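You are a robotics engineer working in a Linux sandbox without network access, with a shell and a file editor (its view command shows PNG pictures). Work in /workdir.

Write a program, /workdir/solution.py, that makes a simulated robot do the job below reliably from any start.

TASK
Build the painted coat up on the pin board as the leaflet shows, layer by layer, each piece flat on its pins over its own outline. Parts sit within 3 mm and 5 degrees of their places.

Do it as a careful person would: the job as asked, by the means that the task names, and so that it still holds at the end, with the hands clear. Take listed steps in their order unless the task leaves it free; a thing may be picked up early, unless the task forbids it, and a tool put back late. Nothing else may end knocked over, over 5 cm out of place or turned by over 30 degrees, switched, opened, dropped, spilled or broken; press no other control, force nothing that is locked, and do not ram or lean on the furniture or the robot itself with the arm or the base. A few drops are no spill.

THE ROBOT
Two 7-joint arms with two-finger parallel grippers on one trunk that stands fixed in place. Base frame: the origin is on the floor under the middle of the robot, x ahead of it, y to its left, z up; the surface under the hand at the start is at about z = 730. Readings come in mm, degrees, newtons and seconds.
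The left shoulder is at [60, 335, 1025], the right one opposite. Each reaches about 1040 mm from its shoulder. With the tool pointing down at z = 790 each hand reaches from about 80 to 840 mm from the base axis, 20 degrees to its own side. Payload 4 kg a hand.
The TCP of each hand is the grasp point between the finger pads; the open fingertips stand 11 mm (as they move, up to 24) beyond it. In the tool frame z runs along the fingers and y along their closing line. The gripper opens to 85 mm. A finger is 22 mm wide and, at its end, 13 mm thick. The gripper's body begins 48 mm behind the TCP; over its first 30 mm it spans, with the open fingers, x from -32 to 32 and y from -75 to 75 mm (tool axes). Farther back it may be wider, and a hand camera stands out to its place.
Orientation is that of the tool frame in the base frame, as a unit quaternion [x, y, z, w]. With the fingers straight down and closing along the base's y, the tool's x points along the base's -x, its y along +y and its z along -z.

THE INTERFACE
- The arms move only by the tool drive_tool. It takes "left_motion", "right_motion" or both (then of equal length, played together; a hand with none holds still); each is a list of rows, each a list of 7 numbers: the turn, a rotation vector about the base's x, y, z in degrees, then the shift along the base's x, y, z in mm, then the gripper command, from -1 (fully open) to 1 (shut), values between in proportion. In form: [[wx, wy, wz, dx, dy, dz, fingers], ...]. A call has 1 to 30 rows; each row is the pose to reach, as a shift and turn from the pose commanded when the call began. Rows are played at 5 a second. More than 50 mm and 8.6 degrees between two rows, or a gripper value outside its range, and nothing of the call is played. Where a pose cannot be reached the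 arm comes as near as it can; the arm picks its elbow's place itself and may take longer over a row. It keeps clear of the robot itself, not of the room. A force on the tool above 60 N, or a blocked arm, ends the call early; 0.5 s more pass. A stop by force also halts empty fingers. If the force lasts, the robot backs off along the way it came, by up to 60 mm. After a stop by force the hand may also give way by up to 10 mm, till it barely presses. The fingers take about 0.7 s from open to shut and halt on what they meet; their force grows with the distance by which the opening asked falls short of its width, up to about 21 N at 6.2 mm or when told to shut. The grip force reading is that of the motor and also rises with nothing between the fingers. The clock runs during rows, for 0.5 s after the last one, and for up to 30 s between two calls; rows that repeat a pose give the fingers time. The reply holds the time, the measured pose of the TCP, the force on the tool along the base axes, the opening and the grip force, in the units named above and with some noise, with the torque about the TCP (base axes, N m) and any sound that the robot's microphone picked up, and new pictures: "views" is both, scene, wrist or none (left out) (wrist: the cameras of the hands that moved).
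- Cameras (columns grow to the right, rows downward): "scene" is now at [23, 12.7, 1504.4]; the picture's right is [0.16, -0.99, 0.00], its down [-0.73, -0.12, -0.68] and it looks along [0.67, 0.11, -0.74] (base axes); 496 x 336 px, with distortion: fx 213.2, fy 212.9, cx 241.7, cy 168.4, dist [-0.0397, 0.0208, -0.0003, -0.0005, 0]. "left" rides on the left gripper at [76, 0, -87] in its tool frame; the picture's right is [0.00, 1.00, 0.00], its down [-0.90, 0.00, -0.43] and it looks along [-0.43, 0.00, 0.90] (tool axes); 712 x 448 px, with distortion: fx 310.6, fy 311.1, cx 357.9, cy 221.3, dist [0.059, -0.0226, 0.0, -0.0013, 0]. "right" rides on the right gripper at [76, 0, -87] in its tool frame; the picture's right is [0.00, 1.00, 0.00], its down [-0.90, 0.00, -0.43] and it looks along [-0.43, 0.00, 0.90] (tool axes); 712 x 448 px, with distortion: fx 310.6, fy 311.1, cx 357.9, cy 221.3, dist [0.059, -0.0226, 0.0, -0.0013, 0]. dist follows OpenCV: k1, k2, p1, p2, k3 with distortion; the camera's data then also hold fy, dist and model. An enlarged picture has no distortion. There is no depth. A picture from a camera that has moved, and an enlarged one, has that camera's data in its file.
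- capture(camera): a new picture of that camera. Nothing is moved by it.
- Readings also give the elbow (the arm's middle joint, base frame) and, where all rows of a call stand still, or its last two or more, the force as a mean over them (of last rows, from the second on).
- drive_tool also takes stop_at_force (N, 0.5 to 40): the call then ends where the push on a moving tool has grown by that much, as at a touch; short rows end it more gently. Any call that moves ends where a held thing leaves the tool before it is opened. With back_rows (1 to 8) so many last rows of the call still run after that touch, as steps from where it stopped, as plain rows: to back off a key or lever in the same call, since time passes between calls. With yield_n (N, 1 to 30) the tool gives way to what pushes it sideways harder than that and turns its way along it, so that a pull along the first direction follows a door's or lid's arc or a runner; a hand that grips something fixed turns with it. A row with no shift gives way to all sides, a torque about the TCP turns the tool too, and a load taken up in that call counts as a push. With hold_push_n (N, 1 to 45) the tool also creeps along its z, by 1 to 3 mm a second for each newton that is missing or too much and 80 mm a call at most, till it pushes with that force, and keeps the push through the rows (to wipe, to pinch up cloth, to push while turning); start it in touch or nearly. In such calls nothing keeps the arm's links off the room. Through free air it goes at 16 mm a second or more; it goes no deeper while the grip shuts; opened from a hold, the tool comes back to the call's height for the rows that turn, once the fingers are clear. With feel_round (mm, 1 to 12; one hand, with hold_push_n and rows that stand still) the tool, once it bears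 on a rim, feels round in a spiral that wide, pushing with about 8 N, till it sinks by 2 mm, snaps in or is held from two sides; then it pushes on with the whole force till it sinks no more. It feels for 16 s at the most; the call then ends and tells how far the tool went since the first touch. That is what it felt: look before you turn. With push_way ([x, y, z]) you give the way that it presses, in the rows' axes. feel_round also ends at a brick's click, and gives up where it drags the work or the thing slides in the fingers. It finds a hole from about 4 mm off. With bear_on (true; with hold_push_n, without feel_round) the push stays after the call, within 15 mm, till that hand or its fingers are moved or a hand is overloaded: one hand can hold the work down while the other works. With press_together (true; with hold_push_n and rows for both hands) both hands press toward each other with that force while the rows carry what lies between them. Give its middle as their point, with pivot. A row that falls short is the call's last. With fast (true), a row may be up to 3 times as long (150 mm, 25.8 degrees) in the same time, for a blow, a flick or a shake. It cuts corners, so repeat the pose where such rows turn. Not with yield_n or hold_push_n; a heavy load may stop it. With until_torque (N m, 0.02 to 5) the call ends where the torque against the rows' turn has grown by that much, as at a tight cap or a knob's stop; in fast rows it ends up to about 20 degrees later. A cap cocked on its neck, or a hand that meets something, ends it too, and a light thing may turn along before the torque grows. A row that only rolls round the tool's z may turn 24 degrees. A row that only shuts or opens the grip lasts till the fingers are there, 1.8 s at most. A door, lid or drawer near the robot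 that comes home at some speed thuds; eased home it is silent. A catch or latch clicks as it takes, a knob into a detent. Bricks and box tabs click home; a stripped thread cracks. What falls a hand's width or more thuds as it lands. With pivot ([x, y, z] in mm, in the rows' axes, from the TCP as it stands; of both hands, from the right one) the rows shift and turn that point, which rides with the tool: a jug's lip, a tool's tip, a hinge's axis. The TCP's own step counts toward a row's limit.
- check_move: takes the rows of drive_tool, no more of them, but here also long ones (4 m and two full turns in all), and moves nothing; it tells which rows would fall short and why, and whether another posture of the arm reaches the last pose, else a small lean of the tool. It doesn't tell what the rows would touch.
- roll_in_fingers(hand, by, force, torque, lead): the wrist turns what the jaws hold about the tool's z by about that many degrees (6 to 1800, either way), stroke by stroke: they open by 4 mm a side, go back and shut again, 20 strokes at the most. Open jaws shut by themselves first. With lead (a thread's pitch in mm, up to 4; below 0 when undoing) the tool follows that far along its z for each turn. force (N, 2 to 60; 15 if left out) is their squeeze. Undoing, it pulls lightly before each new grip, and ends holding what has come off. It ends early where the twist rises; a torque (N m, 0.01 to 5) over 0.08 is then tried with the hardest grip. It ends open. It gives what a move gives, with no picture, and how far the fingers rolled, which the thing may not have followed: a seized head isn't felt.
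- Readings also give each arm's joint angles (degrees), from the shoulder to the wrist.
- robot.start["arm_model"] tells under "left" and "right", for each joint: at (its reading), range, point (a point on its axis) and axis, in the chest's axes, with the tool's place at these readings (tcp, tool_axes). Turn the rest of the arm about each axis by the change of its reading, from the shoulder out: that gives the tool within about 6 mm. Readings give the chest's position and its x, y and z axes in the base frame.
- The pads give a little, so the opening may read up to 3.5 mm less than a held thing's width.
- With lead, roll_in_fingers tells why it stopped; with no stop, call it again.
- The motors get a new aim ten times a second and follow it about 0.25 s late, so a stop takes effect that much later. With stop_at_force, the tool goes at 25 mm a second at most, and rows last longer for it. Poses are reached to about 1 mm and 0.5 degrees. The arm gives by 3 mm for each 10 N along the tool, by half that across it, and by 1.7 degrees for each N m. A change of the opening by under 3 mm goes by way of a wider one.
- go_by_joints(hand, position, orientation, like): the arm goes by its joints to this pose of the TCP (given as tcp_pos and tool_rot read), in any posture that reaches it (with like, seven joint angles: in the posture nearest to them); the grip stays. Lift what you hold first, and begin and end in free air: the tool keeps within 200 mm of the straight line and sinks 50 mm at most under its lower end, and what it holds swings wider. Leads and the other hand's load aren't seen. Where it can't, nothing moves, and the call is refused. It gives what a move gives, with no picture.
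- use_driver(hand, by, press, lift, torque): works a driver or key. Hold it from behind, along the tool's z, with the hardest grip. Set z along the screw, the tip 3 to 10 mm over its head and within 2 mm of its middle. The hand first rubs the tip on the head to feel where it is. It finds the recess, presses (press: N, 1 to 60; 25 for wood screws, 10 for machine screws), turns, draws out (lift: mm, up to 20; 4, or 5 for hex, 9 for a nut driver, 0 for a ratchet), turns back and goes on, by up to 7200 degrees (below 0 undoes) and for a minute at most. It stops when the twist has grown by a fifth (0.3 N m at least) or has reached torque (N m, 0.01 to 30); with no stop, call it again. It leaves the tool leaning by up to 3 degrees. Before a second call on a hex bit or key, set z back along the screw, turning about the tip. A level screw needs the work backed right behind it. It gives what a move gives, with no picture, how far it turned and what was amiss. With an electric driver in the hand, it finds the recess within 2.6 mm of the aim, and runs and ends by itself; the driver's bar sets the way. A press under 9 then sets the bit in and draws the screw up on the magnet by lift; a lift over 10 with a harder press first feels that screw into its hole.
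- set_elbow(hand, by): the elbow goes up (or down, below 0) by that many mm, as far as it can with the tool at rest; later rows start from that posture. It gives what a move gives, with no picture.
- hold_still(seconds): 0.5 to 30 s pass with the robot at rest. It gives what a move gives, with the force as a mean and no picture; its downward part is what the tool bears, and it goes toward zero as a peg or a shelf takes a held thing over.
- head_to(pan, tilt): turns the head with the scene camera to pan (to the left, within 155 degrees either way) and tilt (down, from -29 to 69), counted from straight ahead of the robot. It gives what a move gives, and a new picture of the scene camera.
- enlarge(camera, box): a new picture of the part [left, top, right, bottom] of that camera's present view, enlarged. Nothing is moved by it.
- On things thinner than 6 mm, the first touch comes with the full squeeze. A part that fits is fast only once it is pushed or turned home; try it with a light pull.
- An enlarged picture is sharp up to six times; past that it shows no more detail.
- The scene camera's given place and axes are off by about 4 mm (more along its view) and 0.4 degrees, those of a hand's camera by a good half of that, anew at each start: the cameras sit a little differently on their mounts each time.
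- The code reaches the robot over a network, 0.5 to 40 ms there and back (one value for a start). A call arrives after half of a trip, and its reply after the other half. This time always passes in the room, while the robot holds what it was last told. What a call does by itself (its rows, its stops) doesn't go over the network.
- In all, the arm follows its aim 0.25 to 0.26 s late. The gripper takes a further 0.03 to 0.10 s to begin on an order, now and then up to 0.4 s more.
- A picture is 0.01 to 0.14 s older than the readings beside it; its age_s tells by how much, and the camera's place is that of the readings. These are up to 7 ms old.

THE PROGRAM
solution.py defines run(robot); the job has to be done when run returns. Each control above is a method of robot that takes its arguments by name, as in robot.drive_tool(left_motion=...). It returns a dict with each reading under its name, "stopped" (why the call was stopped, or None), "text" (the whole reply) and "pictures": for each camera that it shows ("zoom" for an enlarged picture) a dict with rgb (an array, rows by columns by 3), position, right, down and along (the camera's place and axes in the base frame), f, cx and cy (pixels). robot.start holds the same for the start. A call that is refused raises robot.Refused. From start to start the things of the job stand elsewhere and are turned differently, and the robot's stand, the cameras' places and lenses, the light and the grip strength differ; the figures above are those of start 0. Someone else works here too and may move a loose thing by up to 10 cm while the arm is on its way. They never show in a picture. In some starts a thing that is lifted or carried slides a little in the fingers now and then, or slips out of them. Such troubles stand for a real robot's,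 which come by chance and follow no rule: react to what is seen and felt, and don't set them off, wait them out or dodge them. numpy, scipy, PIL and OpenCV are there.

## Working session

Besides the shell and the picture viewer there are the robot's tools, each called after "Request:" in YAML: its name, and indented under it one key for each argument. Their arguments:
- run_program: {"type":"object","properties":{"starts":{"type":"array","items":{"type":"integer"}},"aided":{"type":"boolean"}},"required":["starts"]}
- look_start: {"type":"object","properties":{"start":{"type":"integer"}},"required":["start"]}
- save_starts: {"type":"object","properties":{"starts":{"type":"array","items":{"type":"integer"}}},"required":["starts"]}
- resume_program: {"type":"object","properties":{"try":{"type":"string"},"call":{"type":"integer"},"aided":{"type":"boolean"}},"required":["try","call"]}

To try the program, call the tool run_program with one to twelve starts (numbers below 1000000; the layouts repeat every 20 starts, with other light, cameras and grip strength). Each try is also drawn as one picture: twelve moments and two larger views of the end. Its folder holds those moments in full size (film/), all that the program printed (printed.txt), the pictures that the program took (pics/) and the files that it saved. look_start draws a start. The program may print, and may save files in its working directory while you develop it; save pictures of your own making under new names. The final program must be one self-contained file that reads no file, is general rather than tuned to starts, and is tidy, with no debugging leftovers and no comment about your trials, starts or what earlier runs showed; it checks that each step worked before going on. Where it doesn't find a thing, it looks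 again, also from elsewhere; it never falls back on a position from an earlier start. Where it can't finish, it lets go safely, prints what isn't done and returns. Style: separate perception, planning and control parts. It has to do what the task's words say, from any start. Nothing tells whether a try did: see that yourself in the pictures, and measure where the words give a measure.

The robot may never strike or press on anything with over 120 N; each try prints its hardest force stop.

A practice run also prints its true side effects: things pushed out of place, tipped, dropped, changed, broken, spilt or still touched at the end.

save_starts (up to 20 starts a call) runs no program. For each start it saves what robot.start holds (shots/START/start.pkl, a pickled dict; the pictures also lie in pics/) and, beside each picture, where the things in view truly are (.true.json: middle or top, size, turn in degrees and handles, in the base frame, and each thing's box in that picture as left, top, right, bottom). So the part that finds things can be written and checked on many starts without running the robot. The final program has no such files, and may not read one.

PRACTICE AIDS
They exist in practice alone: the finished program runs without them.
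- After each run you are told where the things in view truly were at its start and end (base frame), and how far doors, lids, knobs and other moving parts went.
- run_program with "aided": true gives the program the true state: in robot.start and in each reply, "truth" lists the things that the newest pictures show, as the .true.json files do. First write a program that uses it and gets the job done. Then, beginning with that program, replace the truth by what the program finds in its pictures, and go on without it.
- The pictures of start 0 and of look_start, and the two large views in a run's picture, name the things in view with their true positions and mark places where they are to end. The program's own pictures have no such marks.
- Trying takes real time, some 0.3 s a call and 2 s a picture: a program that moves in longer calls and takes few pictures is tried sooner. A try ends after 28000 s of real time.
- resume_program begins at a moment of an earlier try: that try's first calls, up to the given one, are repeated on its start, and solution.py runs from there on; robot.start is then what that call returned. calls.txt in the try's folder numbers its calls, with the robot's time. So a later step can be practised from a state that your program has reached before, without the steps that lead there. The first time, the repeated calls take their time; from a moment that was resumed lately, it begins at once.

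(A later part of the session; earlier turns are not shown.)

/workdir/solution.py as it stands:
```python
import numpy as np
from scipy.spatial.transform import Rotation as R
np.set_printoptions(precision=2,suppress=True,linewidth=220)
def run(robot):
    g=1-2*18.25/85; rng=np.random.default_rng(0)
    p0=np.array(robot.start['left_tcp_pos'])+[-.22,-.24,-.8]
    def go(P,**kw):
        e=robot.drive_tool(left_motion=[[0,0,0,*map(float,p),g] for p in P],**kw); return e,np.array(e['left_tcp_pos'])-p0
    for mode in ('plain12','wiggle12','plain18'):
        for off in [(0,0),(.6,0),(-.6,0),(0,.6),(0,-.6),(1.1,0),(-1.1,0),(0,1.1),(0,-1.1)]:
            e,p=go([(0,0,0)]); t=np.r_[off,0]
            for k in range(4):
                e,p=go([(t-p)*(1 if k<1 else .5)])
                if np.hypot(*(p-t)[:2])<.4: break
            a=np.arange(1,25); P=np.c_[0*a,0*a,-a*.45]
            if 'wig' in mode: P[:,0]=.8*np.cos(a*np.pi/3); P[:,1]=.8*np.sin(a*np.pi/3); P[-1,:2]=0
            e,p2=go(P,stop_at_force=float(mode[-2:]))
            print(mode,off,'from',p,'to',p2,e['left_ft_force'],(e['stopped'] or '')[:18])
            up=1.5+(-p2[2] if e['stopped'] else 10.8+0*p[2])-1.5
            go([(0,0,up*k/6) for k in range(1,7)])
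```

```bash
cd /workdir; cat src/4_do.py; cat dev/mk.sh dev/tail.py
```

```text
# ----------------------------------------------------------------------------
# Control
# ----------------------------------------------------------------------------

ATTEMPTS = 8
FULL_OPENING = 85.0
SURE = 0.6  # the least quality of a fit that is acted on
PIECE_SLACK = (8.0, 8.0, 5.0, 12.0, 12.0, 15.0)


class Trouble(Exception):
    """A step did not work."""


def zoom(robot, camera, finder, points):
    """An enlarged picture of what lies around some points; finder is the camera's whole view."""
    pixels, size = finder.pixels(points), np.array(finder.hidden.shape[::-1])
    low = np.clip(pixels.min(axis=0) - 6, 0, size - 40).astype(int)
    high = np.clip(pixels.max(axis=0) + 6, low + 40, size).astype(int)
    return robot.enlarge(camera=camera, box=[*low.tolist(), *high.tolist()])["pictures"]["zoom"]


class Arm:
    """An arm with its gripper and its camera."""

    def __init__(self, robot, side):
        self.robot, self.side = robot, side
        self.sign = 1.0 if side == "left" else -1.0
        self.offset = np.zeros(3)  # from the arm's readings to the common frame
        self.read(robot.start)
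        self.aim, self.asked, self.parked = self.tool, FULL_OPENING, False
        picture = robot.start["pictures"][side]
        self.finder = View(picture, camera_pose(picture))
        self.camera_offset = (self.tool @ CAMERA_MOUNT)[:3, 3] - picture["position"]
        self.camera_error, self.tint = np.eye(4), np.zeros(3)

    def read(self, reply):
        self.tool = shift(*(self.offset + reply[self.side + "_tcp_pos"]))
        self.tool[:3, :3] = Rotation.from_quat(reply[self.side + "_tool_rot"]).as_matrix()
        self.opening = reply[self.side + "_gripper_width"]
        self.last_joint = reply[self.side + "_joint angles"][6]

    def stance(self):
        """The present stance, its twist counted as the last joint is wound."""
        now = stance(self.side, self.tool)
        now[3] += 360.0 * round((180.0 - self.sign * self.last_joint - now[3]) / 360.0)
        return now

    def drive(self, tools, guard=None):
        """Passes through some poses; tells whether it got through without a touch.

        The arm moves in small jerks, so half of what it misses by is put down to chance.
        """
        fingers = float(np.clip(1.0 - 2.0 * self.asked / FULL_OPENING, -1.0, 1.0))
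        options = {"stop_at_force": guard} if guard else {}
        self.parked = False
        for first in range(0, len(tools), 30):
            part = tools[first:first + 30]
            rows = [[*np.roll(difference(tool, self.aim), 3).tolist(), fingers] for tool in part]
            reply = self.robot.drive_tool(**{self.side + "_motion": rows}, **options)
            self.read(reply)
            if reply["stopped"]:
                note('stopped', reply["stopped"][:90], reply[self.side + "_ft_force"], self.tool[:3, 3])  #DEV
                self.aim = self.tool
                return False
            self.aim = part[-1]
        self.aim = nudged(self.aim, 0.5 * difference(self.tool, self.aim))
        return True

    def glide(self, goal, step=15.0, guard=None):
        """Goes straight to a pose."""
        way = difference(goal, self.aim)
        count = int(max(norm(way[:3]) / step, norm(way[3:]) / 4.0)) + 1
        return self.drive([nudged(self.aim, way * (k + 1) / count) for k in range(count)], guard)

    def miss(self, goal):
        way = difference(goal, self.tool)
        return norm(way[:3]) + 50.0 * np.radians(norm(way[3:]))

    def settle(self, goal, lever=30.0):
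        """Tries a few times to stand right over a pose, also with what reaches out so far."""
        for _ in range(5):
            way = difference(goal, self.tool)
            if norm(way[:2]) + lever * np.radians(abs(way[5])) < 0.65 and self.miss(goal) < 2.0:
                break
            self.glide(goal)
        note('   settle', difference(goal, self.tool), _)  #DEV

    def travel(self, scene, goal, load=()):
        self.aim = self.tool
        if not self.drive(plan_route(scene, self.side, self.stance(), goal, load)):
            raise Trouble(f"the {self.side} arm was stopped on its way")
        if self.miss(goal) > 12.0:
            raise Trouble(f"the {self.side} arm fell short")

    def park(self, scene):
        if not self.parked:
            self.travel(scene, tool_in(self.side, (390.0, 35.0 * self.sign, 980.0, 180.0, 0, 0)))
            self.parked = True

    def grip(self, opening):
        self.asked = float(np.clip(opening, 0.0, FULL_OPENING))
        self.drive([self.aim] * 3)

    def look(self, around=None):
        """A view from the hand: the whole one, or enlarged around some points."""
        if around is None:
            picture = self.robot.capture(camera=self.side)["pictures"][self.side]
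        else:
            self.finder.pose = self.tool @ CAMERA_MOUNT @ self.camera_error
            picture = zoom(self.robot, self.side, self.finder, around)
        pose = shift(*(self.offset + self.camera_offset)) @ camera_pose(picture) @ self.camera_error
        view = View(picture, pose, self.tint)
        view.hide_hand(self.tool, self.opening)
        view.rgb = picture["rgb"]  #DEV
        return view


def around(piece, pose, margin):
    """The corners of a piece's surroundings."""
    low, high = piece.polygon.min(axis=0) - margin, piece.polygon.max(axis=0) + margin
    return apply(pose, box(*zip(low, high), (0.0, -THICKNESS)))


class Builder:
    """Finds the things and builds the coat."""

    def __init__(self, robot):
        self.robot, self.scene = robot, Scene()
        self.arms = {side: Arm(robot, side) for side in SHOULDERS}
        self.head_error = np.eye(4)  # from the head camera's frame to the common one

    def use(self, side):
        """Makes way for an arm."""
        for arm in self.arms.values():
            if arm.side != side:
                arm.park(self.scene)
        return self.arms.get(side)

    def hide_fixtures(self, view):
        scene = self.scene
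        view.hide(apply(scene.board, np.r_[raised(BOARD), raised(BOARD, -BOARD_SIZE[2])]))
        view.hide(apply(scene.leaflet, raised(LEAFLET)))
        for piece in scene.built:
            view.hide_piece(piece, scene.place(piece))

    # Finding things

    def survey(self):
        """Finds board, mat, leaflet and loose pieces with the head camera."""
        scene = self.scene
        self.use(None)
        picture = self.robot.head_to(pan=0.0, tilt=55.0)["pictures"]["scene"]
        whole = View(picture, self.head_error @ camera_pose(picture))
        height = TABLE_HEIGHT + MAT_SIZE[2] + BOARD_SIZE[2]
        if scene.board is None:
            scene.board = find_board([whole], (520.0, 0.0, height), (800.0, 1200.0)).pose
        x, y = scene.board[:2, 3]
        pictures = [zoom(self.robot, "scene", whole,
                         raised(rectangle(500.0, 350.0)) + (x + 10.0, y + side, height - 8.0))
                    for side in (0.0, -345.0, 345.0)]
        middle = View(pictures[0], self.head_error @ camera_pose(pictures[0]))
        tint = mat_tint([middle], scene.board)
        tiles = [View(tile, self.head_error @ camera_pose(tile), tint) for tile in pictures]
        if scene.mat is None:
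            scene.board = fit_outline([middle], BOARD_OUTLINE, scene.board, (8, 5, 3), FLAT).pose
            scene.mat = find_mat(tiles, scene.board)
            scene.leaflet = find_leaflet(whole, scene.mat)
        for tile in tiles:
            self.hide_fixtures(tile)
        chart = Chart(tiles, scene.mat @ shift(z=THICKNESS), (1100.0, 560.0), 1.5)
        found = spot_pieces(chart, [piece for piece in PIECES if piece not in scene.built], 0.25)
        scene.loose = {piece: match.pose for piece, match in found.items()}
        note('survey', {p.name: round(m.score, 2) for p, m in found.items()})  #DEV

    def calibrate(self, side):
        """Finds how a hand's camera sits, and gives the board's pose as that arm sees it."""
        scene, arm = self.scene, self.use(side)
        middle, views = scene.board[:3, 3], []
        inward = np.r_[SHOULDERS[side][:2] - middle[:2], 0.0]
        for twist, lean, nearer in ((60, 0, 80.0), (140, 22, 0.0), (220, 22, 0.0), (300, 0, 80.0)):
            target = middle + nearer * inward / norm(inward)
            arm.travel(scene, viewpoint(side, target, 245.0, twist, lean))
            views.append(arm.look(apply(scene.board, raised(BOARD * 1.25))))
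        given = views[0].pose
        fit = fit_outline(views, BOARD_OUTLINE, scene.board, (20, 12, 8, 5, 3, 2, 1.2, 1, 1),
                          (15.0, 15.0, 5.0, 0.5, 0.5, 3.0), camera_slack=(3, 3, 4, 0.4, 0.4, 0.4))
        if fit.quality < 0.5:
            raise Trouble("the board was not found")
        arm.camera_error, arm.tint = inv(given) @ views[0].pose, mat_tint(views, fit.pose)
        note('calibrated', side, fit.quality, difference(arm.camera_error, np.eye(4)), difference(fit.pose, shift() @ turn(z=-90)))  #DEV
        return levelled(fit.pose)

    def prepare(self):
        """Brings the head camera and both hands into one frame, that of the right arm."""
        scene = self.scene
        self.survey()
        left, right = self.calibrate("left"), self.calibrate("right")
        self.arms["left"].offset = right[:3, 3] - left[:3, 3]
        self.arms["left"].tool[:3, 3] += self.arms["left"].offset
        self.head_error = shift(*(right[:3, 3] - scene.board[:3, 3]))
        scene.board, scene.mat = right, self.head_error @ scene.mat
        scene.leaflet = self.head_error @ scene.leaflet
        scene.loose = {piece: self.head_error @ pose for piece, pose in scene.loose.items()}

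    def look_over(self, arm, piece):
        """Renews the places of a piece and of what lies around it from one wide view."""
        scene, view = self.scene, arm.look()
        self.hide_fixtures(view)
        plane = at(scene.mat, (*scene.loose[piece][:2, 3], scene.mat[2, 3] + THICKNESS))
        found = spot_pieces(Chart([view], plane, (440.0, 440.0), 1.5),
                            [other for other in PIECES if other not in scene.built], 0.3)
        del scene.loose[piece]
        for other, match in found.items():
            if other is piece or match.score > SURE:
                scene.loose[other] = match.pose
        note('look_over', {p.name: round(m.score, 2) for p, m in found.items()})  #DEV
        for other, pose in scene.loose.items():
            view.hide_piece(other, pose)
        scene.mat = fit_outline([view], MAT_OUTLINE, scene.mat, (10, 6, 3),
                                (4.0, 4.0, 0.01, 0.01, 0.01, 0.5)).pose

    def measure(self, arm, piece):
        """Renews a loose piece's pose from a close view; tells whether that worked."""
        guess = self.scene.loose[piece]
        view = arm.look(around(piece, guess, 12.0))
        fit = measure_piece([view], piece, guess)
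        show('measure', view, piece, fit)  #DEV
        if fit.quality > SURE:
            self.scene.loose[piece] = fit.pose
        return fit.quality > SURE

    def locate(self, piece, attempt):
        """Measures a piece and its neighbours with the handier arm, and gives that arm."""
        scene = self.scene
        if piece not in scene.loose:
            self.survey()
        if piece not in scene.loose:
            raise Trouble("it was not found")
        target, twist = scene.loose[piece][:3, 3], (180.0, 90.0, 270.0)[attempt % 3]
        side = handier_side(target, scene.board[:3, 3])
        arm = self.use(side)
        arm.travel(scene, plan_look(scene, side, target, twist)[1])
        self.look_over(arm, piece)
        if piece not in scene.loose or not self.measure(arm, piece):
            raise Trouble("it was not seen clearly")
        for other in neighbours(scene, piece):
            self.measure(arm, other)
        return arm

    # Handling pieces

    def pick(self, piece, grasp):
        """Takes a loose piece and gives its pose in the hand."""
        scene, arm = self.scene, self.use(grasp.side)
        arm.asked = grasp.width + 2 * grasp.play
        expected = scene.loose[piece]
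        arm.travel(scene, lifted(scene, expected @ grasp.tool))
        if not self.measure(arm, piece) or distance(piece, scene.loose[piece], expected) > 4.0:
            raise Trouble("it was not where it had been seen")
        goal = scene.loose[piece] @ grasp.tool
        above = shift(z=14.0) @ goal
        if not arm.glide(above, 4.0, guard=5.0):
            raise Trouble("the hand met something above it")
        arm.settle(above)
        if not arm.glide(goal, 1.5, guard=4.0) and arm.miss(goal) > 3.0:
            raise Trouble("a finger met something beside it")
        note('   at grasp', difference(goal, arm.tool), arm.opening)  #DEV
        arm.grip(grasp.width - 10.0)
        note('   gripped', grasp.width, arm.opening)  #DEV
        if not grasp.width - 5.0 < arm.opening < grasp.width + 2.0:
            raise Trouble("the fingers missed it")
        held = inv(arm.tool) @ scene.loose.pop(piece)
        arm.glide(lifted(scene, arm.tool, [apply(held, piece.corners)]), 8.0)
        return self.in_hand(arm, piece, held)

    def in_hand(self, arm, piece, held):
        """Measures anew how a piece lies in the hand."""
        if arm.opening < arm.asked + 2.5:
            raise Trouble("it slipped out of the fingers")
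        guess = arm.tool @ held
        view = arm.look(around(piece, guess, 8.0))
        fit = fit_outline([view], piece.outline, guess, (3.0, 2.0, 1.4, 1.0, 1.0), PIECE_SLACK)
        if fit.quality < SURE:
            fit = measure_piece([view], piece, guess)
        show('in_hand', view, piece, fit, difference(fit.pose, guess), arm.opening)  #DEV
        if fit.quality < 0.4:
            raise Trouble("it was not seen in the hand")
        return inv(arm.tool) @ fit.pose

    def sight_board(self, arm, piece, pose):
        """Renews the board's pose as the hand sees it past a piece."""
        scene = self.scene
        view = arm.look(apply(scene.board, raised(BOARD * 1.1)))
        for other, place in [(piece, pose), *[(done, scene.place(done)) for done in scene.built]]:
            view.hide_piece(other, place)
        for spans in ((3.0, 2.0, 1.2, 1.0), (14.0, 10.0, 7.0, 5.0, 3.0, 2.0, 1.2, 1.0)):
            fit = fit_outline([view], BOARD_OUTLINE, scene.board, spans,
                              (8.0, 8.0, 0.7, 0.25, 0.25, 3.0), anchor=levelled(scene.board))
            show('board', view, None, fit, difference(fit.pose, scene.board))  #DEV
            if fit.quality > SURE:
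                scene.board = fit.pose
                return
        raise Trouble("the board was not where it had been seen")

    def insert(self, arm, piece, held):
        """Lowers a held piece along its pins until it lies on the layer below."""
        scene = self.scene

        def over(height):
            return scene.place(piece) @ shift(z=height) @ inv(held)

        load = [apply(held, piece.corners)]
        arm.travel(scene, lifted(scene, over(0.0), load), load)
        held = self.in_hand(arm, piece, held)
        self.sight_board(arm, piece, arm.tool @ held)
        arm.glide(lifted(scene, over(0.0), [apply(held, piece.corners)]))
        entries = sorted(set(piece.pin_heights - piece.place[2, 3] + THICKNESS), reverse=True)
        arm.glide(over(entries[0] + 3.0), 3.0, guard=5.0)
        for entry in entries:
            for _ in range(6):
                held = self.in_hand(arm, piece, held)
                self.sight_board(arm, piece, arm.tool @ held)
                arm.settle(over(entry + 2.5), piece.radius)
                note('   ready', entry, hole_error(piece, inv(scene.place(piece)) @ arm.tool @ held))  #DEV
                ok = arm.glide(over(entry - 5.0), 1.0, guard=6.0)
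                held = self.in_hand(arm, piece, held)
                heights = hole_heights(piece, inv(scene.place(piece)) @ arm.tool @ held)
                note('   ENTRY', piece.name, _, entry, ok, heights)  #DEV
                if heights.max() < entry - 3.0:
                    break
                arm.glide(over(entry + 2.5), 1.0)
            else:
                raise Trouble("it would not go on its pins")
        ok = arm.glide(over(-0.5), 1.5, guard=6.0)
        note('   DOWN', piece.name, ok, difference(arm.tool @ held, scene.place(piece)))  #DEV

    def build(self, piece, attempt):
        scene = self.scene
        arm = self.locate(piece, attempt)
        grasp = (plan_grasp(scene, piece, [arm.side], scene.place(piece))
                 or plan_grasp(scene, piece, SHOULDERS, scene.place(piece)))
        if grasp is None:
            raise Trouble("there is no room to take it")
        note('grasp', grasp.side, grasp.width, grasp.play, grasp.cost, stance(grasp.side, scene.loose[piece] @ grasp.tool), stance(grasp.side, scene.place(piece) @ grasp.tool))  #DEV
        held = self.pick(piece, grasp)
        arm = self.arms[grasp.side]
        self.insert(arm, piece, held)
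        arm.grip(grasp.width + 2 * RELEASE_PLAY)
        arm.glide(shift(z=12.0) @ arm.tool, 3.0)
        arm.glide(lifted(scene, arm.tool))
        view = arm.look(around(piece, scene.place(piece), 8.0))
        fit = fit_outline([view], piece.outline, scene.place(piece), (3.0, 2.0, 1.4, 1.0, 1.0), PIECE_SLACK)
        show('placed', view, piece, fit, difference(fit.pose, scene.place(piece)))  #DEV
        scene.built.append(piece)

    def recover(self):
        for arm in self.arms.values():
            arm.glide(lifted(self.scene, arm.tool))

    def work(self):
        self.prepare()
        for piece in PIECES:
            for attempt in range(3):
                note('=====', piece.name, attempt)  #DEV
                try:
                    self.build(piece, attempt)
                    break
                except Trouble as trouble:
                    print(f"{piece.name}: {trouble}")
                    self.recover()
            else:
                return
        self.use(None)


def run(robot):
    Builder(robot).work()
#!/bin/bash
cd /workdir
if [ "$1" = final ]; then cat src/[0-9]_*.py | grep -v '#DEV$' > solution.py; else cat src/[0-9]_*.py dev/tail.py > solution.py; fi
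python -c "import ast;ast.parse(open('solution.py').read())" && wc -l solution.py


# ---- development only ----
import pickle, time, traceback
np.set_printoptions(precision=2, suppress=True, linewidth=220)
REC = []
COUNT = [0]
def note(*a):
    print('[%d]' % len(REC), *[round(float(x), 2) if isinstance(x, (float, np.floating)) else x for x in a])
def show(tag, view, piece, fit, *a):
    COUNT[0] += 1
    note('  ', tag, '#%d' % COUNT[0], piece.name if piece else '', 'q %.2f seen %.2f' % (fit.quality, fit.seen), fit.pose[:3, 3], 'tilt %.1f' % tilt(fit.pose), *a)
    im = view.rgb.copy(); im[view.hidden > 0] = im[view.hidden > 0] * 0.6
    for u in view.pixels(apply(fit.pose, np.concatenate([e.points for e in (piece.outline if piece else BOARD_OUTLINE)]))):
        if abs(u).max() < 5000: cv2.circle(im, (int(round(u[0] * 4)), int(round(u[1] * 4))), 4, (0, 0, 255), -1, cv2.LINE_AA, 2)
    cv2.imwrite('v%03d_%s.jpg' % (COUNT[0], tag), im[..., ::-1])
class Rec:
    def __init__(s, r): s.r = r; s.start = r.start; s.Refused = r.Refused
    def __getattr__(s, n):
        def f(**k):
            rep = getattr(s.r, n)(**k); e = dict(rep)
            e['pictures'] = {c: dict(p, rgb=cv2.imencode('.png', p['rgb'], [cv2.IMWRITE_PNG_COMPRESSION, 1])[1]) for c, p in (rep.get('pictures') or {}).items()}
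            REC.append((n, k, e))
            for l in rep['text'].split('\n'):
                if 'reach' in l or 'sound' in l.lower() or 'heard' in l.lower(): note('   TEXT', l[:200])
            return rep
        return f
_run = run
def run(robot):
    t0 = time.process_time()
    try: _run(Rec(robot))
    except Exception: print(traceback.format_exc())
    print('calls', len(REC), 'pictures', sum(bool(e['pictures']) for _, _, e in REC), 'cpu', round(time.process_time() - t0), 't', [e['t'] for _, _, e in REC if 't' in e][-1:])
    pickle.dump((dict(robot.start), REC), open('rec.pkl', 'wb'))
```

```bash
cd /workdir; ls runs | tail -30; ls runs/*014* | head; cat dev/r2.py dev/r3.py dev/sh.py dev/ld.py
```

```text
006_start10
007_start23
007_start37
008_start23
008_start37
009_start20
009_start21
009_start22
009_start24
009_start25
009_start26
009_start27
009_start28
009_start29
010_start31
010_start32
010_start33
010_start34
010_start35
010_start36
010_start38
010_start39
011_start20
012_start20
013_start20
014_start20
014_start21
014_start22
014_start23
015_start20
runs/014_start20:
calls.txt
film
film.png
pics
printed.txt
rec.pkl
solution.py
v001_measure.jpg
v002_measure.jpg
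from ld import *
st,REC=pickle.load(open(glob.glob('/workdir/runs/%s*'%sys.argv[1])[0]+'/rec.pkl','rb'))
for i,(n,k,e) in enumerate(REC):
    if n!='drive_tool' or not int(sys.argv[2])<=i+1<int(sys.argv[3]): continue
    for h in('left','right'):
        if h+'_motion' in k:
            r=np.array(k[h+'_motion'][-1]); print(i+1,h[0],len(k[h+'_motion']),'row',np.r_[r[3:6],r[:3]],'pos',e[h+'_tcp_pos'],'F',e[h+'_ft_force'],'T',e[h+'_wrist_torque'],e[h+'_gripper_width'],e[h+'_grip_force'],k.get('stop_at_force'),bool(e['stopped']))
from ld import *
st,REC=pickle.load(open(glob.glob('/workdir/runs/%s*'%sys.argv[1])[0]+'/rec.pkl','rb'))
for i in sys.argv[2:]:
    n,k,e=REC[int(i)-1]; print(n,list(e)); print(e['stopped']); print('\n'.join(l for l in e['text'].split('\n') if not l.startswith(('right_','chest','left_tool','left_el'))))
import sys,glob,cv2,numpy as np
run=glob.glob('/workdir/runs/%s*'%sys.argv[1])[0]; cols=int(sys.argv[2]); W=int(sys.argv[3]); ims=[]
for n in sys.argv[4:]:
    f=glob.glob(run+'/v%03d_*'%int(n))[0] if n.isdigit() else glob.glob(run+'/'+n)[0]; im=cv2.imread(f); s=min(W/im.shape[1],W*.8/im.shape[0]); im=cv2.resize(im,None,fx=s,fy=s,interpolation=cv2.INTER_AREA)
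    c=np.zeros((int(W*.8)+1,W+1,3),np.uint8); c[:im.shape[0],:im.shape[1]]=im; cv2.putText(c,n,(4,18),0,.6,(0,255,255),2); ims.append(c)
while len(ims)%cols: ims.append(ims[0]*0)
cv2.imwrite('/workdir/dev/a.png',np.vstack([np.hstack(ims[i:i+cols]) for i in range(0,len(ims),cols)]))
import os; os.environ["OPENBLAS_NUM_THREADS"]="1"
import sys,glob,pickle,time,os
for f in sorted(glob.glob('/workdir/src/[0-9]_*.py')): exec(compile(open(f).read(),f,'exec'))
np.set_printoptions(precision=2,suppress=True,linewidth=220)
from vis import sheet,load,STARTS
TN=dict(zip(['left olive sleeve','right olive sleeve','olive underlayer','chestnut bodice','violet collar','chestnut checked skirt panel','brown checked skirt panel','cream belt','cream belt ties'],PIECES))
def tpose(t):
    p=TN[t['name']]; c=(p.polygon.min(0)+p.polygon.max(0))/2
    return shift(*t['centre'])@turn(z=t['yaw'])@shift(-c[0],-c[1],4.5)
def toolpose(e):
    M=shift(*e['p']); M[:3,:3]=Rotation.from_quat(e['q']).as_matrix(); return M
MOUNT0=frame((0,1,0),(-0.902,0,-0.4317),(-0.4317,0,0.902),(75.6,0,-87))
def draw(view,rgb,items):
    im=rgb.copy()
    for o,pose,col in items:
        for u in view.pixels(apply(pose,np.concatenate([e.points for e in o]))):
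            if abs(u).max()<5000: cv2.circle(im,(int(round(u[0]*4)),int(round(u[1]*4))),4,col,-1,cv2.LINE_AA,2)
    return im
```

View /workdir/start0/pics/000_scene.png

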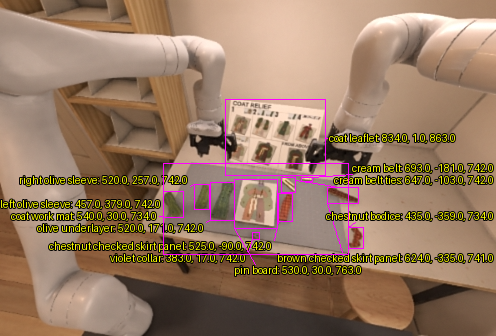

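```bash
cd /workdir; cut -c1-200 runs/014_start22/printed.txt | sed -n 1,140p
```

```text
[8] survey {'brown skirt panel': 0.96, 'underlayer': 0.95, 'left sleeve': 0.95, 'chestnut skirt panel': 0.9, 'bodice': 0.88, 'collar': 0.85, 'right sleeve': 0.81, 'belt ties': 0.65, 'belt': 0.65}
[17] calibrated left 0.86 [ 1.42  1.4   2.25  0.05 -0.04  0.17] [480.25  80.44 749.48   0.01  -0.     0.1 ]
[26] calibrated right 0.86 [ 1.32 -0.    4.96 -0.13  0.03 -0.35] [479.87  80.26 749.19   0.08   0.02   0.1 ]
[26] ===== left sleeve 0
[30] look_over {'left sleeve': 0.93, 'underlayer': 0.9, 'right sleeve': 0.71}
[31]    measure #1 left sleeve q 0.96 seen 1.00 [412.28 325.93 746.81] tilt 0.7
[31] grasp left 44.31 5.0 2.29 [323.02  -2.97 761.5  202.84   0.1    0.69] [460.91 -27.12 773.25 207.22   0.    -0.  ]
[33]    measure #2 left sleeve q 0.96 seen 1.00 [412.2  325.8  746.77] tilt 0.5
[35]    settle [ 0.14 -0.2   0.23  0.15  0.17  0.06] 1
[36]    at grasp [ 0.24 -0.2  -0.47  0.17  0.06  0.06] 54.3
[37]    gripped 44.31 44.3
[39]    in_hand #3 left sleeve q 0.91 seen 0.70 [412.27 326.85 813.31] tilt 0.3 [ 0.17  0.36 -0.06 -0.1   0.25  0.1 ] 44.3
[41]    in_hand #4 left sleeve q 0.89 seen 0.70 [499.73 120.29 812.87] tilt 0.3 [-0.07  0.09 -0.33  0.05  0.16 -0.06] 44.3
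[42]    board #5  q 0.80 seen 0.34 [479.65  79.91 749.53] tilt 0.2 [-0.21 -0.35  0.34  0.21 -0.1  -0.04]
[45]    in_hand #6 left sleeve q 0.93 seen 0.70 [500.73 122.51 773.  ] tilt 0.5 [ 0.1  -0.07 -0.13  0.08 -0.16  0.02] 44.3
[46]    board #7  q 0.76 seen 0.39 [479.66  79.84 749.65] tilt 0.2 [ 0.01 -0.08  0.11 -0.18 -0.08 -0.02]
[49]    settle [ 0.14 -0.35 -0.86  0.17  0.04 -0.21] 3
[49]    ready 11.0 0.54
[51]    in_hand #8 left sleeve q 0.95 seen 0.70 [500.46 122.18 765.58] tilt 0.3 [ 0.03  0.16  0.16 -0.12 -0.05 -0.07] 44.3
[51]    ENTRY left sleeve 0 11.0 True [6.87 6.75]
[52]    DOWN left sleeve True [ 0.18 -0.2  -0.35  0.17  0.26  0.14]
[56]    placed #9 left sleeve q 0.93 seen 0.98 [500.56 121.44 758.08] tilt 0.4 [ 0.18 -0.14 -0.65 -0.35 -0.11  0.18]
[56] ===== right sleeve 0
[58] look_over {'right sleeve': 0.87}
[59]    measure #10 right sleeve q 0.92 seen 1.00 [484.21 466.3  741.96] tilt 9.0
[59] grasp left 45.22 5.0 2.47 [460.9   16.28 757.   321.06  -8.68  -2.27] [513.69 -35.65 773.54 215.69  -0.03   0.18]
[61]    measure #11 right sleeve q 0.91 seen 1.00 [484.39 466.19 741.44] tilt 9.7
[62]    settle [-0.15  0.08  1.41  0.06  0.16 -0.19] 0
[63]    at grasp [ 0.85 -0.32  0.01  0.17  0.14 -0.19] 55.7
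[64]    gripped 45.22 44.5
[66]    in_hand #12 right sleeve q 0.90 seen 0.79 [485.1  464.68 817.52] tilt 8.0 [-0.12 -0.17  0.41  1.84 -0.37  0.67] 44.5
[67] stopped stopped in row 24 (left hand): the held thing left the tool; the commanded pose is now the [0.1, -0.7, 0.6] [513.31 120.02 830.41]
right sleeve: the left arm was stopped on its way
[69] ===== right sleeve 1
[75] survey {'brown skirt panel': 0.95, 'chestnut skirt panel': 0.91, 'bodice': 0.89, 'underlayer': 0.88, 'collar': 0.87, 'right sleeve': 0.82, 'belt ties': 0.65, 'belt': 0.64}
[77] look_over {'underlayer': 0.89, 'right sleeve': 0.85}
[78]    measure #13 right sleeve q 0.90 seen 1.00 [539.08 220.01 751.52] tilt 13.5
[79]    measure #14 underlayer q 0.84 seen 1.00 [436.17 217.95 745.57] tilt 0.2
[79] grasp left 45.61 5.0 1.9 [492.82 -16.5  767.3  257.93 -12.81  -4.24] [507.17 -36.18 773.46 216.21  -0.03   0.18]
[82]    measure #15 right sleeve q 0.85 seen 0.99 [538.68 219.87 752.77] tilt 11.6
[84]    settle [-0.37  0.06 -0.15  0.17  0.36  0.06] 1
[85]    at grasp [ 0.03 -0.44  0.95  0.07  0.3   0.07] 56.5
[86]    gripped 45.61 45.1
[88]    in_hand #16 right sleeve q 0.79 seen 0.72 [538.67 220.47 819.03] tilt 12.6 [-0.64 -0.21 -0.66  0.63  0.79  0.  ] 45.1
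[90]    in_hand #17 right sleeve q 0.89 seen 0.75 [493.81  37.93 812.71] tilt 3.0 [-1.12 -0.04 -1.41 -0.12  3.    0.07] 44.5
[91]    board #18  q 0.99 seen 0.17 [483.38  80.38 749.01] tilt 0.1 [ 3.71  0.54 -0.64 -0.13  0.21  0.06]
[94]    in_hand #19 right sleeve q 0.92 seen 0.74 [499.75  38.92 772.39] tilt 0.2 [-0.4   0.27  0.4   0.13 -0.11 -0.05] 44.5
[95]    board #20  q 0.66 seen 0.23 [483.2   80.46 749.35] tilt 0.1 [-0.18  0.07  0.35 -0.05  0.01 -0.01]
[100]    settle [ 0.63 -0.34  0.04  0.03 -0.15  0.18] 4
[100]    ready 11.0 0.81
[101] stopped stopped in row 7 (left hand): the force on the tool changed by as much as was asked; the c [-0.3, 0.2, 0.7] [474.91  36.02 784.71]
[102]    in_hand #21 right sleeve q 0.92 seen 0.74 [499.7   39.01 769.4 ] tilt 0.3 [ 0.19  0.25 -0.19  0.03 -0.33  0.18] 44.5
[102]    ENTRY right sleeve 0 11.0 False [11.16 10.79]
[104]    in_hand #22 right sleeve q 0.92 seen 0.74 [499.08  40.02 771.19] tilt 0.4 [ 0.04 -0.16  0.14  0.04  0.01 -0.01] 44.5
[105]    board #23  q 0.63 seen 0.22 [483.56  80.54 749.23] tilt 0.2 [ 0.36  0.09 -0.12 -0.01 -0.02 -0.01]
[106]    settle [ 0.63  0.15 -0.29 -0.05  0.27 -0.  ] 1
[106]    ready 11.0 0.53
[107] stopped stopped in row 7 (left hand): the force on the tool changed by as much as was asked; the c [-0.5, -0.3, -0.2] [474.31  36.22 784.61]
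[108]    in_hand #24 right sleeve q 0.92 seen 0.74 [499.22  38.91 769.42] tilt 0.3 [ 0.12 -0.11  0.03  0.04 -0.14  0.  ] 44.5
[108]    ENTRY right sleeve 1 11.0 False [11.29 10.92]
[110]    in_hand #25 right sleeve q 0.92 seen 0.74 [499.7   39.14 771.85] tilt 0.3 [-0.13  0.1  -0.03 -0.16  0.14  0.01] 44.5
[111]    board #26  q 0.65 seen 0.23 [482.85  80.67 749.14] tilt 0.1 [-0.71  0.13 -0.09  0.01  0.    0.01]
[112]    settle [ 0.24  0.06  0.2   0.08 -0.31  0.  ] 1
[112]    ready 11.0 0.38
[113] stopped stopped in row 7 (left hand): the force on the tool changed by as much as was asked; the c [-0.1, 1.1, 0.3] [473.81  36.02 784.51]
[114]    in_hand #27 right sleeve q 0.92 seen 0.74 [498.42  38.72 769.2 ] tilt 0.3 [-0.08 -0.12  0.05  0.02 -0.44  0.07] 44.5
[114]    ENTRY right sleeve 2 11.0 False [11.14 10.84]
[116]    in_hand #28 right sleeve q 0.92 seen 0.74 [498.19  39.92 771.72] tilt 0.3 [-0.13  0.17  0.3   0.01  0.02  0.  ] 44.5
[117]    board #29  q 0.64 seen 0.23 [481.55  80.58 749.02] tilt 0.1 [-1.3  -0.1  -0.12  0.03  0.01  0.03]
[120]    settle [-0.01 -0.18  0.29 -0.38  0.13 -0.16] 3
[120]    ready 11.0 0.52
[121] stopped stopped in row 7 (left hand): the force on the tool changed by as much as was asked; the c [0.4, 0.9, 0.4] [472.81  36.02 784.51]
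[122]    in_hand #30 right sleeve q 0.92 seen 0.74 [497.48  39.17 769.41] tilt 0.3 [ 0.22  0.1  -0.06  0.   -0.12 -0.06] 44.5
[122]    ENTRY right sleeve 3 11.0 False [11.45 11.09]
[124]    in_hand #31 right sleeve q 0.92 seen 0.73 [497.6   39.07 771.16] tilt 0.3 [-0.23 -0.18  0.03 -0.   -0.08 -0.  ] 44.5
[125]    board #32  q 0.87 seen 0.23 [479.3   80.23 749.  ] tilt 0.0 [-2.25 -0.35 -0.01  0.15 -0.05  0.01]
[128]    settle [-0.02 -0.18  0.18  0.24 -0.3  -0.07] 3
[128]    ready 11.0 0.19
[130]    in_hand #33 right sleeve q 0.94 seen 0.74 [495.13  38.44 763.91] tilt 0.4 [ 0.1  -0.21  0.03  0.13 -0.01  0.13] 44.5
[130]    ENTRY right sleeve 4 11.0 True [6.01 5.75]
[131]    DOWN right sleeve True [-0.03 -0.25  0.5  -0.22 -0.17  0.09]
[135]    placed #34 right sleeve q 0.90 seen 1.00 [495.54  39.11 758.39] tilt 0.5 [ 0.18  0.28  0.41  0.5  -0.02 -0.  ]
[135] ===== underlayer 0
[137] look_over {'underlayer': 0.84}
[138]    measure #35 underlayer q 0.91 seen 1.00 [436.44 218.18 746.26] tilt 0.3
[138] grasp left 44.42 5.0 3.1 [358.55 -17.98 761.11 184.23  -0.12   0.31] [518.   -29.43 782.06  25.05   0.04  -0.01]
[140]    measure #36 underlayer q 0.94 seen 0.80 [436.26 217.92 746.04] tilt 0.2
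[144]    settle [ 0.09 -0.39  0.29 -0.27  0.01  0.13] 3
[145]    at grasp [ 0.19  0.31  0.39 -0.16 -0.    0.13] 54.5
[146]    gripped 44.42 44.5
[148]    in_hand #37 underlayer q 0.85 seen 0.61 [437.59 218.56 812.54] tilt 0.1 [ 0.03  0.37  0.1   0.06  0.2  -0.02] 44.5
[151]    in_hand #38 underlayer q 0.64 seen 0.62 [473.74  80.84 809.78] tilt 4.4 [-0.59  0.11 -3.2  -0.23 -4.27  0.54] 44.5
[152]    board #39  q 1.00 seen 0.19 [479.29  79.93 748.63] tilt 0.0 [-0.01 -0.3  -0.37 -0.03  0.03 -0.01]
[155]    in_hand #40 underlayer q 0.62 seen 0.62 [475.28  79.7  799.51] tilt 0.3 [ 0.21  0.05  0.44  0.08  0.14 -0.01] 44.5
[156]    board #41  q 0.99 seen 0.18 [479.77  80.14 748.75] tilt 0.0 [ 0.48  0.21  0.12 -0.01 -0.    0.02]
[161]    settle [ 0.15 -0.41 -0.27 -0.05  0.06 -0.09] 4
[161]    ready 29.0 0.54
[163]    in_hand #42 underlayer q 0.63 seen 0.62 [475.09  80.8  789.51] tilt 0.2 [-0.11  0.29  0.1  -0.11 -0.04 -0.03] 44.5
[163]    ENTRY underlayer 0 29.0 True [23.11 23.12 22.92 22.95 22.85 22.88 22.78 22.8  22.45 22.52]
[164]    in_hand #43 underlayer q 0.63 seen 0.62 [475.06  80.8  789.52] tilt 0.2 [-0.03  0.    0.01 -0.02  0.02  0.  ] 44.5
[165]    board #44  q 0.99 seen 0.18 [479.62  80.35 748.83] tilt 0.1 [-0.16  0.21  0.08 -0.12  0.02 -0.02]
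[170]    settle [-0.45 -0.4  -0.13  0.05 -0.37 -0.09] 4
[170]    ready 20.0 0.57
[172]    in_hand #45 underlayer q 0.56 seen 0.62 [475.97  80.79 781.61] tilt 0.2 [-0.1   0.07  0.06  0.01 -0.07  0.01] 44.5
[172]    ENTRY underlayer 0 20.0 True [14.67 14.68 14.7  14.74 14.73 14.76 14.74 14.76 14.84 14.89]
[173]    DOWN underlayer True [ 0.05  0.02  0.1   0.05 -0.05 -0.14]
[177]    placed #46 underlayer q 0.46 seen 0.79 [475.55  81.04 767.33] tilt 0.3 [-0.1   0.05  0.5  -0.07  0.22 -0.22]
[177] ===== bodice 0
[181] look_over {'chestnut skirt panel': 0.93, 'bodice': 0.91, 'brown skirt panel': 0.64, 'belt ties': 0.51}
[182]    measure #47 bodice q 0.96 seen 1.00 [ 625.5  -128.96  745.88] tilt 0.5
[182] grasp right 50.02 5.0 2.49 [601.65  21.64 760.1  218.23  -0.39  -0.25] [632.07  43.41 789.94 186.19   0.06  -0.11]
[184]    measure #48 bodice q 0.97 seen 1.00 [ 626.15 -129.05  746.74] tilt 0.6
[185]    settle [-0.29  0.36 -0.64  0.11  0.12  0.02] 0
[186]    at grasp [ 0.01 -0.14 -0.34  0.01  0.07  0.02] 59.9
[187]    gripped 50.02 49.8
[189]    in_hand #49 bodice q 0.94 seen 0.61 [ 625.32 -130.74  813.14] tilt 0.3 [ 0.05 -0.41 -0.24 -0.48 -0.52  0.57] 49.8
[191]    in_hand #50 bodice q 0.96 seen 0.61 [524.26  82.95 811.58] tilt 0.2 [-0.29  0.01 -0.22  0.07  0.2  -0.29] 49.8
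[192]    board #51  q 0.97 seen 0.33 [479.23  79.9  748.72] tilt 0.1 [-0.39 -0.45 -0.11  0.22  0.04  0.05]
[195]    in_hand #52 bodice q 0.95 seen 0.61 [521.93  82.26 790.22] tilt 0.8 [-0.03 -0.17  0.16  0.22  0.28 -0.02] 49.8
[196]    board #53  q 0.97 seen 0.30 [479.25  79.83 748.96] tilt 0.1 [ 0.01 -0.07  0.24  0.   -0.02  0.03]
[196]    settle [ 0.09 -0.18 -0.86 -0.13 -0.68  0.11] 0
[196]    ready 11.0 0.5
[197] stopped stopped in row 9 (right hand): the force on the tool changed by as much as was asked; the  [-0.2, -0.1, 0.6] [518.8 100.  800.8]
[198]    in_hand #54 bodice q 0.94 seen 0.61 [521.82  82.82 786.29] tilt 0.2 [ 0.07  0.22  0.47 -0.01  0.09 -0.01] 49.8
[198]    ENTRY bodice 0 11.0 False [10.33 10.39]
[200]    in_hand #55 bodice q 0.94 seen 0.61 [521.92  82.22 788.72] tilt 0.4 [-0.05 -0.03 -0.24 -0.07  0.09  0.  ] 49.8
[201]    board #56  q 0.97 seen 0.30 [479.45  79.96 748.97] tilt 0.1 [ 0.21  0.12  0.01  0.03 -0.01  0.  ]
[201]    settle [ 0.52  0.01  0.65 -0.25 -0.1  -0.13] 0
[201]    ready 11.0 0.56
[203]    in_hand #57 bodice q 0.92 seen 0.61 [522.44  82.19 782.69] tilt 0.5 [ 0.03  0.11  0.22  0.25 -0.04 -0.03] 49.8
[203]    ENTRY bodice 1 11.0 True [6.8  6.62]
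[204]    DOWN bodice True [-0.07 -0.48  1.04 -0.01  0.07  0.1 ]
[208]    placed #58 bodice q 0.93 seen 0.85 [522.75  81.64 776.57] tilt 0.8 [ 0.34 -0.55  0.62  0.55  0.3   0.11]
[208] ===== collar 0
[212] look_over {'chestnut skirt panel': 0.93, 'collar': 0.88, 'brown skirt panel': 0.75, 'belt': 0.45}
[213]    measure #59 collar q 0.99 seen 1.00 [ 341.78 -265.57  746.4 ] tilt 0.8
[213] grasp left 28.25 5.0 2.15 [664.05 -64.94 763.13 144.87  -0.68  -0.47] [573.37 -27.26 792.64 210.44  -0.13  -0.02]
[215]    measure #60 collar q 0.98 seen 1.00 [ 341.82 -265.64  746.44] tilt 0.1
[216]    settle [ 0.09  0.39  0.87  0.17 -0.02  0.04] 0
[217]    at grasp [-0.11  0.29  0.17  0.17 -0.02  0.04] 38.4
```

```bash
cd /workdir; cat solution.py; cut -c1-220 runs/015_start20/printed.txt | head -60; grep -n "collar" runs/014_start20/printed.txt | cut -c1-200 | head -50
```

```text
import numpy as np
from scipy.spatial.transform import Rotation as R
np.set_printoptions(precision=2,suppress=True,linewidth=220)
def run(robot):
    g=1-2*18.25/85; rng=np.random.default_rng(0)
    p0=np.array(robot.start['left_tcp_pos'])+[-.22,-.24,-.8]
    def go(P,**kw):
        e=robot.drive_tool(left_motion=[[0,0,0,*map(float,p),g] for p in P],**kw); return e,np.array(e['left_tcp_pos'])-p0
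    for mode in ('plain12','wiggle12','plain18'):
        for off in [(0,0),(.6,0),(-.6,0),(0,.6),(0,-.6),(1.1,0),(-1.1,0),(0,1.1),(0,-1.1)]:
            e,p=go([(0,0,0)]); t=np.r_[off,0]
            for k in range(4):
                e,p=go([(t-p)*(1 if k<1 else .5)])
                if np.hypot(*(p-t)[:2])<.4: break
            a=np.arange(1,25); P=np.c_[0*a,0*a,-a*.45]
            if 'wig' in mode: P[:,0]=.8*np.cos(a*np.pi/3); P[:,1]=.8*np.sin(a*np.pi/3); P[-1,:2]=0
            e,p2=go(P,stop_at_force=float(mode[-2:]))
            print(mode,off,'from',p,'to',p2,e['left_ft_force'],(e['stopped'] or '')[:18])
            up=1.5+(-p2[2] if e['stopped'] else 10.8+0*p[2])-1.5
            go([(0,0,up*k/6) for k in range(1,7)])
plain12 (0, 0) from [-0.08  0.14 -0.8 ] to [ 0.42 -0.66 -4.9 ] [-1.1, 1.2, 8.0] 
plain12 (0.6, 0) from [ 0.32 -0.16  1.3 ] to [ 0.62 -0.46 -5.4 ] [-3.9, -0.2, 7.5] 
plain12 (-0.6, 0) from [-0.18 -0.36  0.5 ] to [ 0.32  0.34 -5.5 ] [-1.1, 0.5, 6.1] 
plain12 (0, 0.6) from [0.02 0.84 0.  ] to [ 0.32 -0.06 -5.5 ] [-2.5, -0.5, 8.7] 
plain12 (0, -0.6) from [ 0.32 -0.66  0.2 ] to [ 1.02 -1.96 -5.4 ] [-1.8, 0.7, 7.0] 
plain12 (1.1, 0) from [ 1.32 -0.26  0.4 ] to [ 2.62 -0.66 -5.2 ] [-4.2, 3.0, 10.2] 
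plain12 (-1.1, 0) from [-0.98 -0.66  0.5 ] to [-1.58 -1.26 -9.4 ] [-2.0, -0.9, -0.1] 
plain12 (0, 1.1) from [ 0.02  1.04 -1.  ] to [-0.58  1.14 -5.8 ] [-3.4, -0.2, 9.1] 
plain12 (0, -1.1) from [ 0.32 -0.86  0.6 ] to [ -1.68  -0.86 -11.4 ] [-3.5, 0.5, 1.4] 
wiggle12 (0, 0) from [ 0.32  0.34 -0.2 ] to [ -1.38  -1.66 -10.4 ] [-3.2, 1.3, 0.4] 
wiggle12 (0.6, 0) from [ 1.22 -0.06 -0.5 ] to [ 0.92 -0.66 -5.8 ] [-2.2, 1.0, 7.8] 
wiggle12 (-0.6, 0) from [-0.88  0.04  0.  ] to [ -2.08  -0.76 -11.1 ] [1.2, -0.8, -0.4] 
wiggle12 (0, 0.6) from [0.22 0.74 0.4 ] to [ 0.32  1.24 -5.6 ] [-0.1, 0.9, 7.5] 
wiggle12 (0, -0.6) from [-0.28 -0.96  1.2 ] to [-1.18 -1.86 -7.5 ] [-4.0, 1.1, 5.1] 
wiggle12 (1.1, 0) from [ 0.92 -0.06  0.  ] to [-0.78 -0.56 -7.5 ] [-5.6, 1.2, 6.1] 
wiggle12 (-1.1, 0) from [-1.08 -0.06 -0.9 ] to [ -1.28   0.34 -10.5 ] [2.0, -1.8, -0.3] 
wiggle12 (0, 1.1) from [ 0.12  1.54 -0.4 ] to [ -0.48   0.34 -10.7 ] [0.1, -2.1, -0.6] 
wiggle12 (0, -1.1) from [ 0.12 -0.86 -0.3 ] to [ -0.68  -0.46 -10.9 ] [-0.3, 2.0, 1.5] 
plain18 (0, 0) from [-0.48 -0.06  0.5 ] to [ -0.48   0.54 -10.3 ] [-0.4, 0.6, -0.6] 
plain18 (0.6, 0) from [ 0.02 -0.46  0.2 ] to [ -0.18   0.64 -11.4 ] [-3.2, -0.4, 0.4] 
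plain18 (-0.6, 0) from [-0.48  0.04 -0.8 ] to [ -0.28  -0.46 -10.5 ] [3.6, 0.4, 0.9] 
plain18 (0, 0.6) from [-0.28  0.64  0.6 ] to [-1.08  0.64 -9.7 ] [1.3, -1.4, 0.3] 
plain18 (0, -0.6) from [ 0.32 -0.46  0.8 ] to [ 0.42 -0.86 -6.8 ] [-2.6, 1.7, 6.5] 
plain18 (1.1, 0) from [1.02 0.34 0.9 ] to [ -0.28  -0.36 -10.  ] [-0.7, 0.6, 0.3] 
plain18 (-1.1, 0) from [-1.48  0.04  1.1 ] to [ -0.68   0.84 -11.6 ] [-0.3, -1.1, -0.4] 
plain18 (0, 1.1) from [0.22 1.14 0.4 ] to [ 1.22  0.84 -5.9 ] [-1.9, 0.9, 6.8] 
plain18 (0, -1.1) from [ 0.02 -0.86  1.4 ] to [ -0.08  -0.36 -11.  ] [-0.6, -0.8, -0.2] 
1:[8] survey {'left sleeve': 0.95, 'underlayer': 0.95, 'brown skirt panel': 0.94, 'right sleeve': 0.94, 'chestnut skirt panel': 0.92, 'bodice': 0.91, 'collar': 0.88, 'belt ties': 0.72, 'belt': 0.66}
43:[89] look_over {'underlayer': 0.9, 'collar': 0.83}
86:[147] ===== collar 0
87:[150] look_over {'collar': 0.86}
88:[151]    measure #40 collar q 0.99 seen 1.00 [380.99  17.76 746.51] tilt 1.3
90:[153]    measure #41 collar q 1.00 seen 1.00 [381.67  17.43 746.77] tilt 0.1
94:[163]    in_hand #42 collar q 0.95 seen 0.70 [383.36  18.66 813.1 ] tilt 0.9 [ 1.19  0.22 -1.17 -0.41 -0.7  -0.12] 28.1
95:[166]    in_hand #43 collar q 0.91 seen 0.71 [618.38  22.21 813.21] tilt 0.4 [-0.15  0.33 -0.17 -0.44  0.1   0.27] 28.1
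97:[170]    in_hand #45 collar q 0.92 seen 0.70 [618.88  23.85 789.58] tilt 0.3 [-0.2  -0.15  0.77 -0.03 -0.34 -0.14] 28.1
102:[174]    in_hand #47 collar q 0.92 seen 0.70 [619.81  22.95 786.71] tilt 0.4 [ 0.02 -0.52 -0.27  0.08 -0.21  0.05] 28.1
103:[174]    ENTRY collar 0 11.0 False [10.   10.05]
104:[176]    in_hand #48 collar q 0.92 seen 0.70 [619.17  23.36 789.65] tilt 0.3 [ 0.27  0.54  0.03 -0.   -0.07 -0.01] 28.1
109:[179]    in_hand #50 collar q 0.92 seen 0.70 [618.88  23.14 786.19] tilt 0.3 [-0.21 -0.12  0.14 -0.16 -0.01  0.07] 28.1
110:[179]    ENTRY collar 1 11.0 False [9.82 9.78]
111:[181]    in_hand #51 collar q 0.92 seen 0.71 [621.08  23.56 789.64] tilt 0.3 [ 0.02 -0.13 -0.25  0.2   0.27  0.06] 28.1
115:[185]    in_hand #53 collar q 0.92 seen 0.70 [619.86  22.33 786.9 ] tilt 0.7 [ 0.    0.03  0.29  0.05 -0.32 -0.16] 28.1
116:[185]    ENTRY collar 2 11.0 True [10.11 10.16]
117:[187]    in_hand #54 collar q 0.92 seen 0.71 [619.44  24.18 787.75] tilt 0.3 [-0.18  0.17 -0.36 -0.03  0.16  0.02] 28.1
122:[193]    in_hand #56 collar q 0.92 seen 0.71 [619.95  22.74 786.74] tilt 0.2 [-0.09 -0.26  0.29 -0.09  0.06  0.14] 28.1
123:[193]    ENTRY collar 3 11.0 False [10.21 10.16]
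124:[195]    in_hand #57 collar q 0.92 seen 0.71 [619.82  23.58 789.28] tilt 0.1 [ 0.37  0.01 -0.07  0.13 -0.01 -0.05] 28.1
128:[198]    in_hand #59 collar q 0.92 seen 0.70 [620.11  23.85 787.  ] tilt 0.4 [ 0.05  0.27  0.42 -0.15 -0.28 -0.09] 28.1
129:[198]    ENTRY collar 4 11.0 True [10.54 10.59]
130:[200]    in_hand #60 collar q 0.92 seen 0.70 [619.77  22.96 787.55] tilt 0.3 [ 0.18 -0.06 -0.27 -0.04 -0.18  0.13] 28.1
134:[207]    in_hand #62 collar q 0.92 seen 0.70 [619.77  23.85 786.54] tilt 0.1 [-0.41  0.04 -0.49 -0.    0.12 -0.01] 28.1
135:[207]    ENTRY collar 5 11.0 True [10.05 10.05]
136:collar: it would not go on its pins
137:[210] ===== collar 1
139:collar: it was not found
140:[218] ===== collar 2
142:collar: it was not found
```

```bash
cd /workdir; python dev/sh.py 014_start22 3 520 17 18 20 32 38 39
```

```text
(no output)
```

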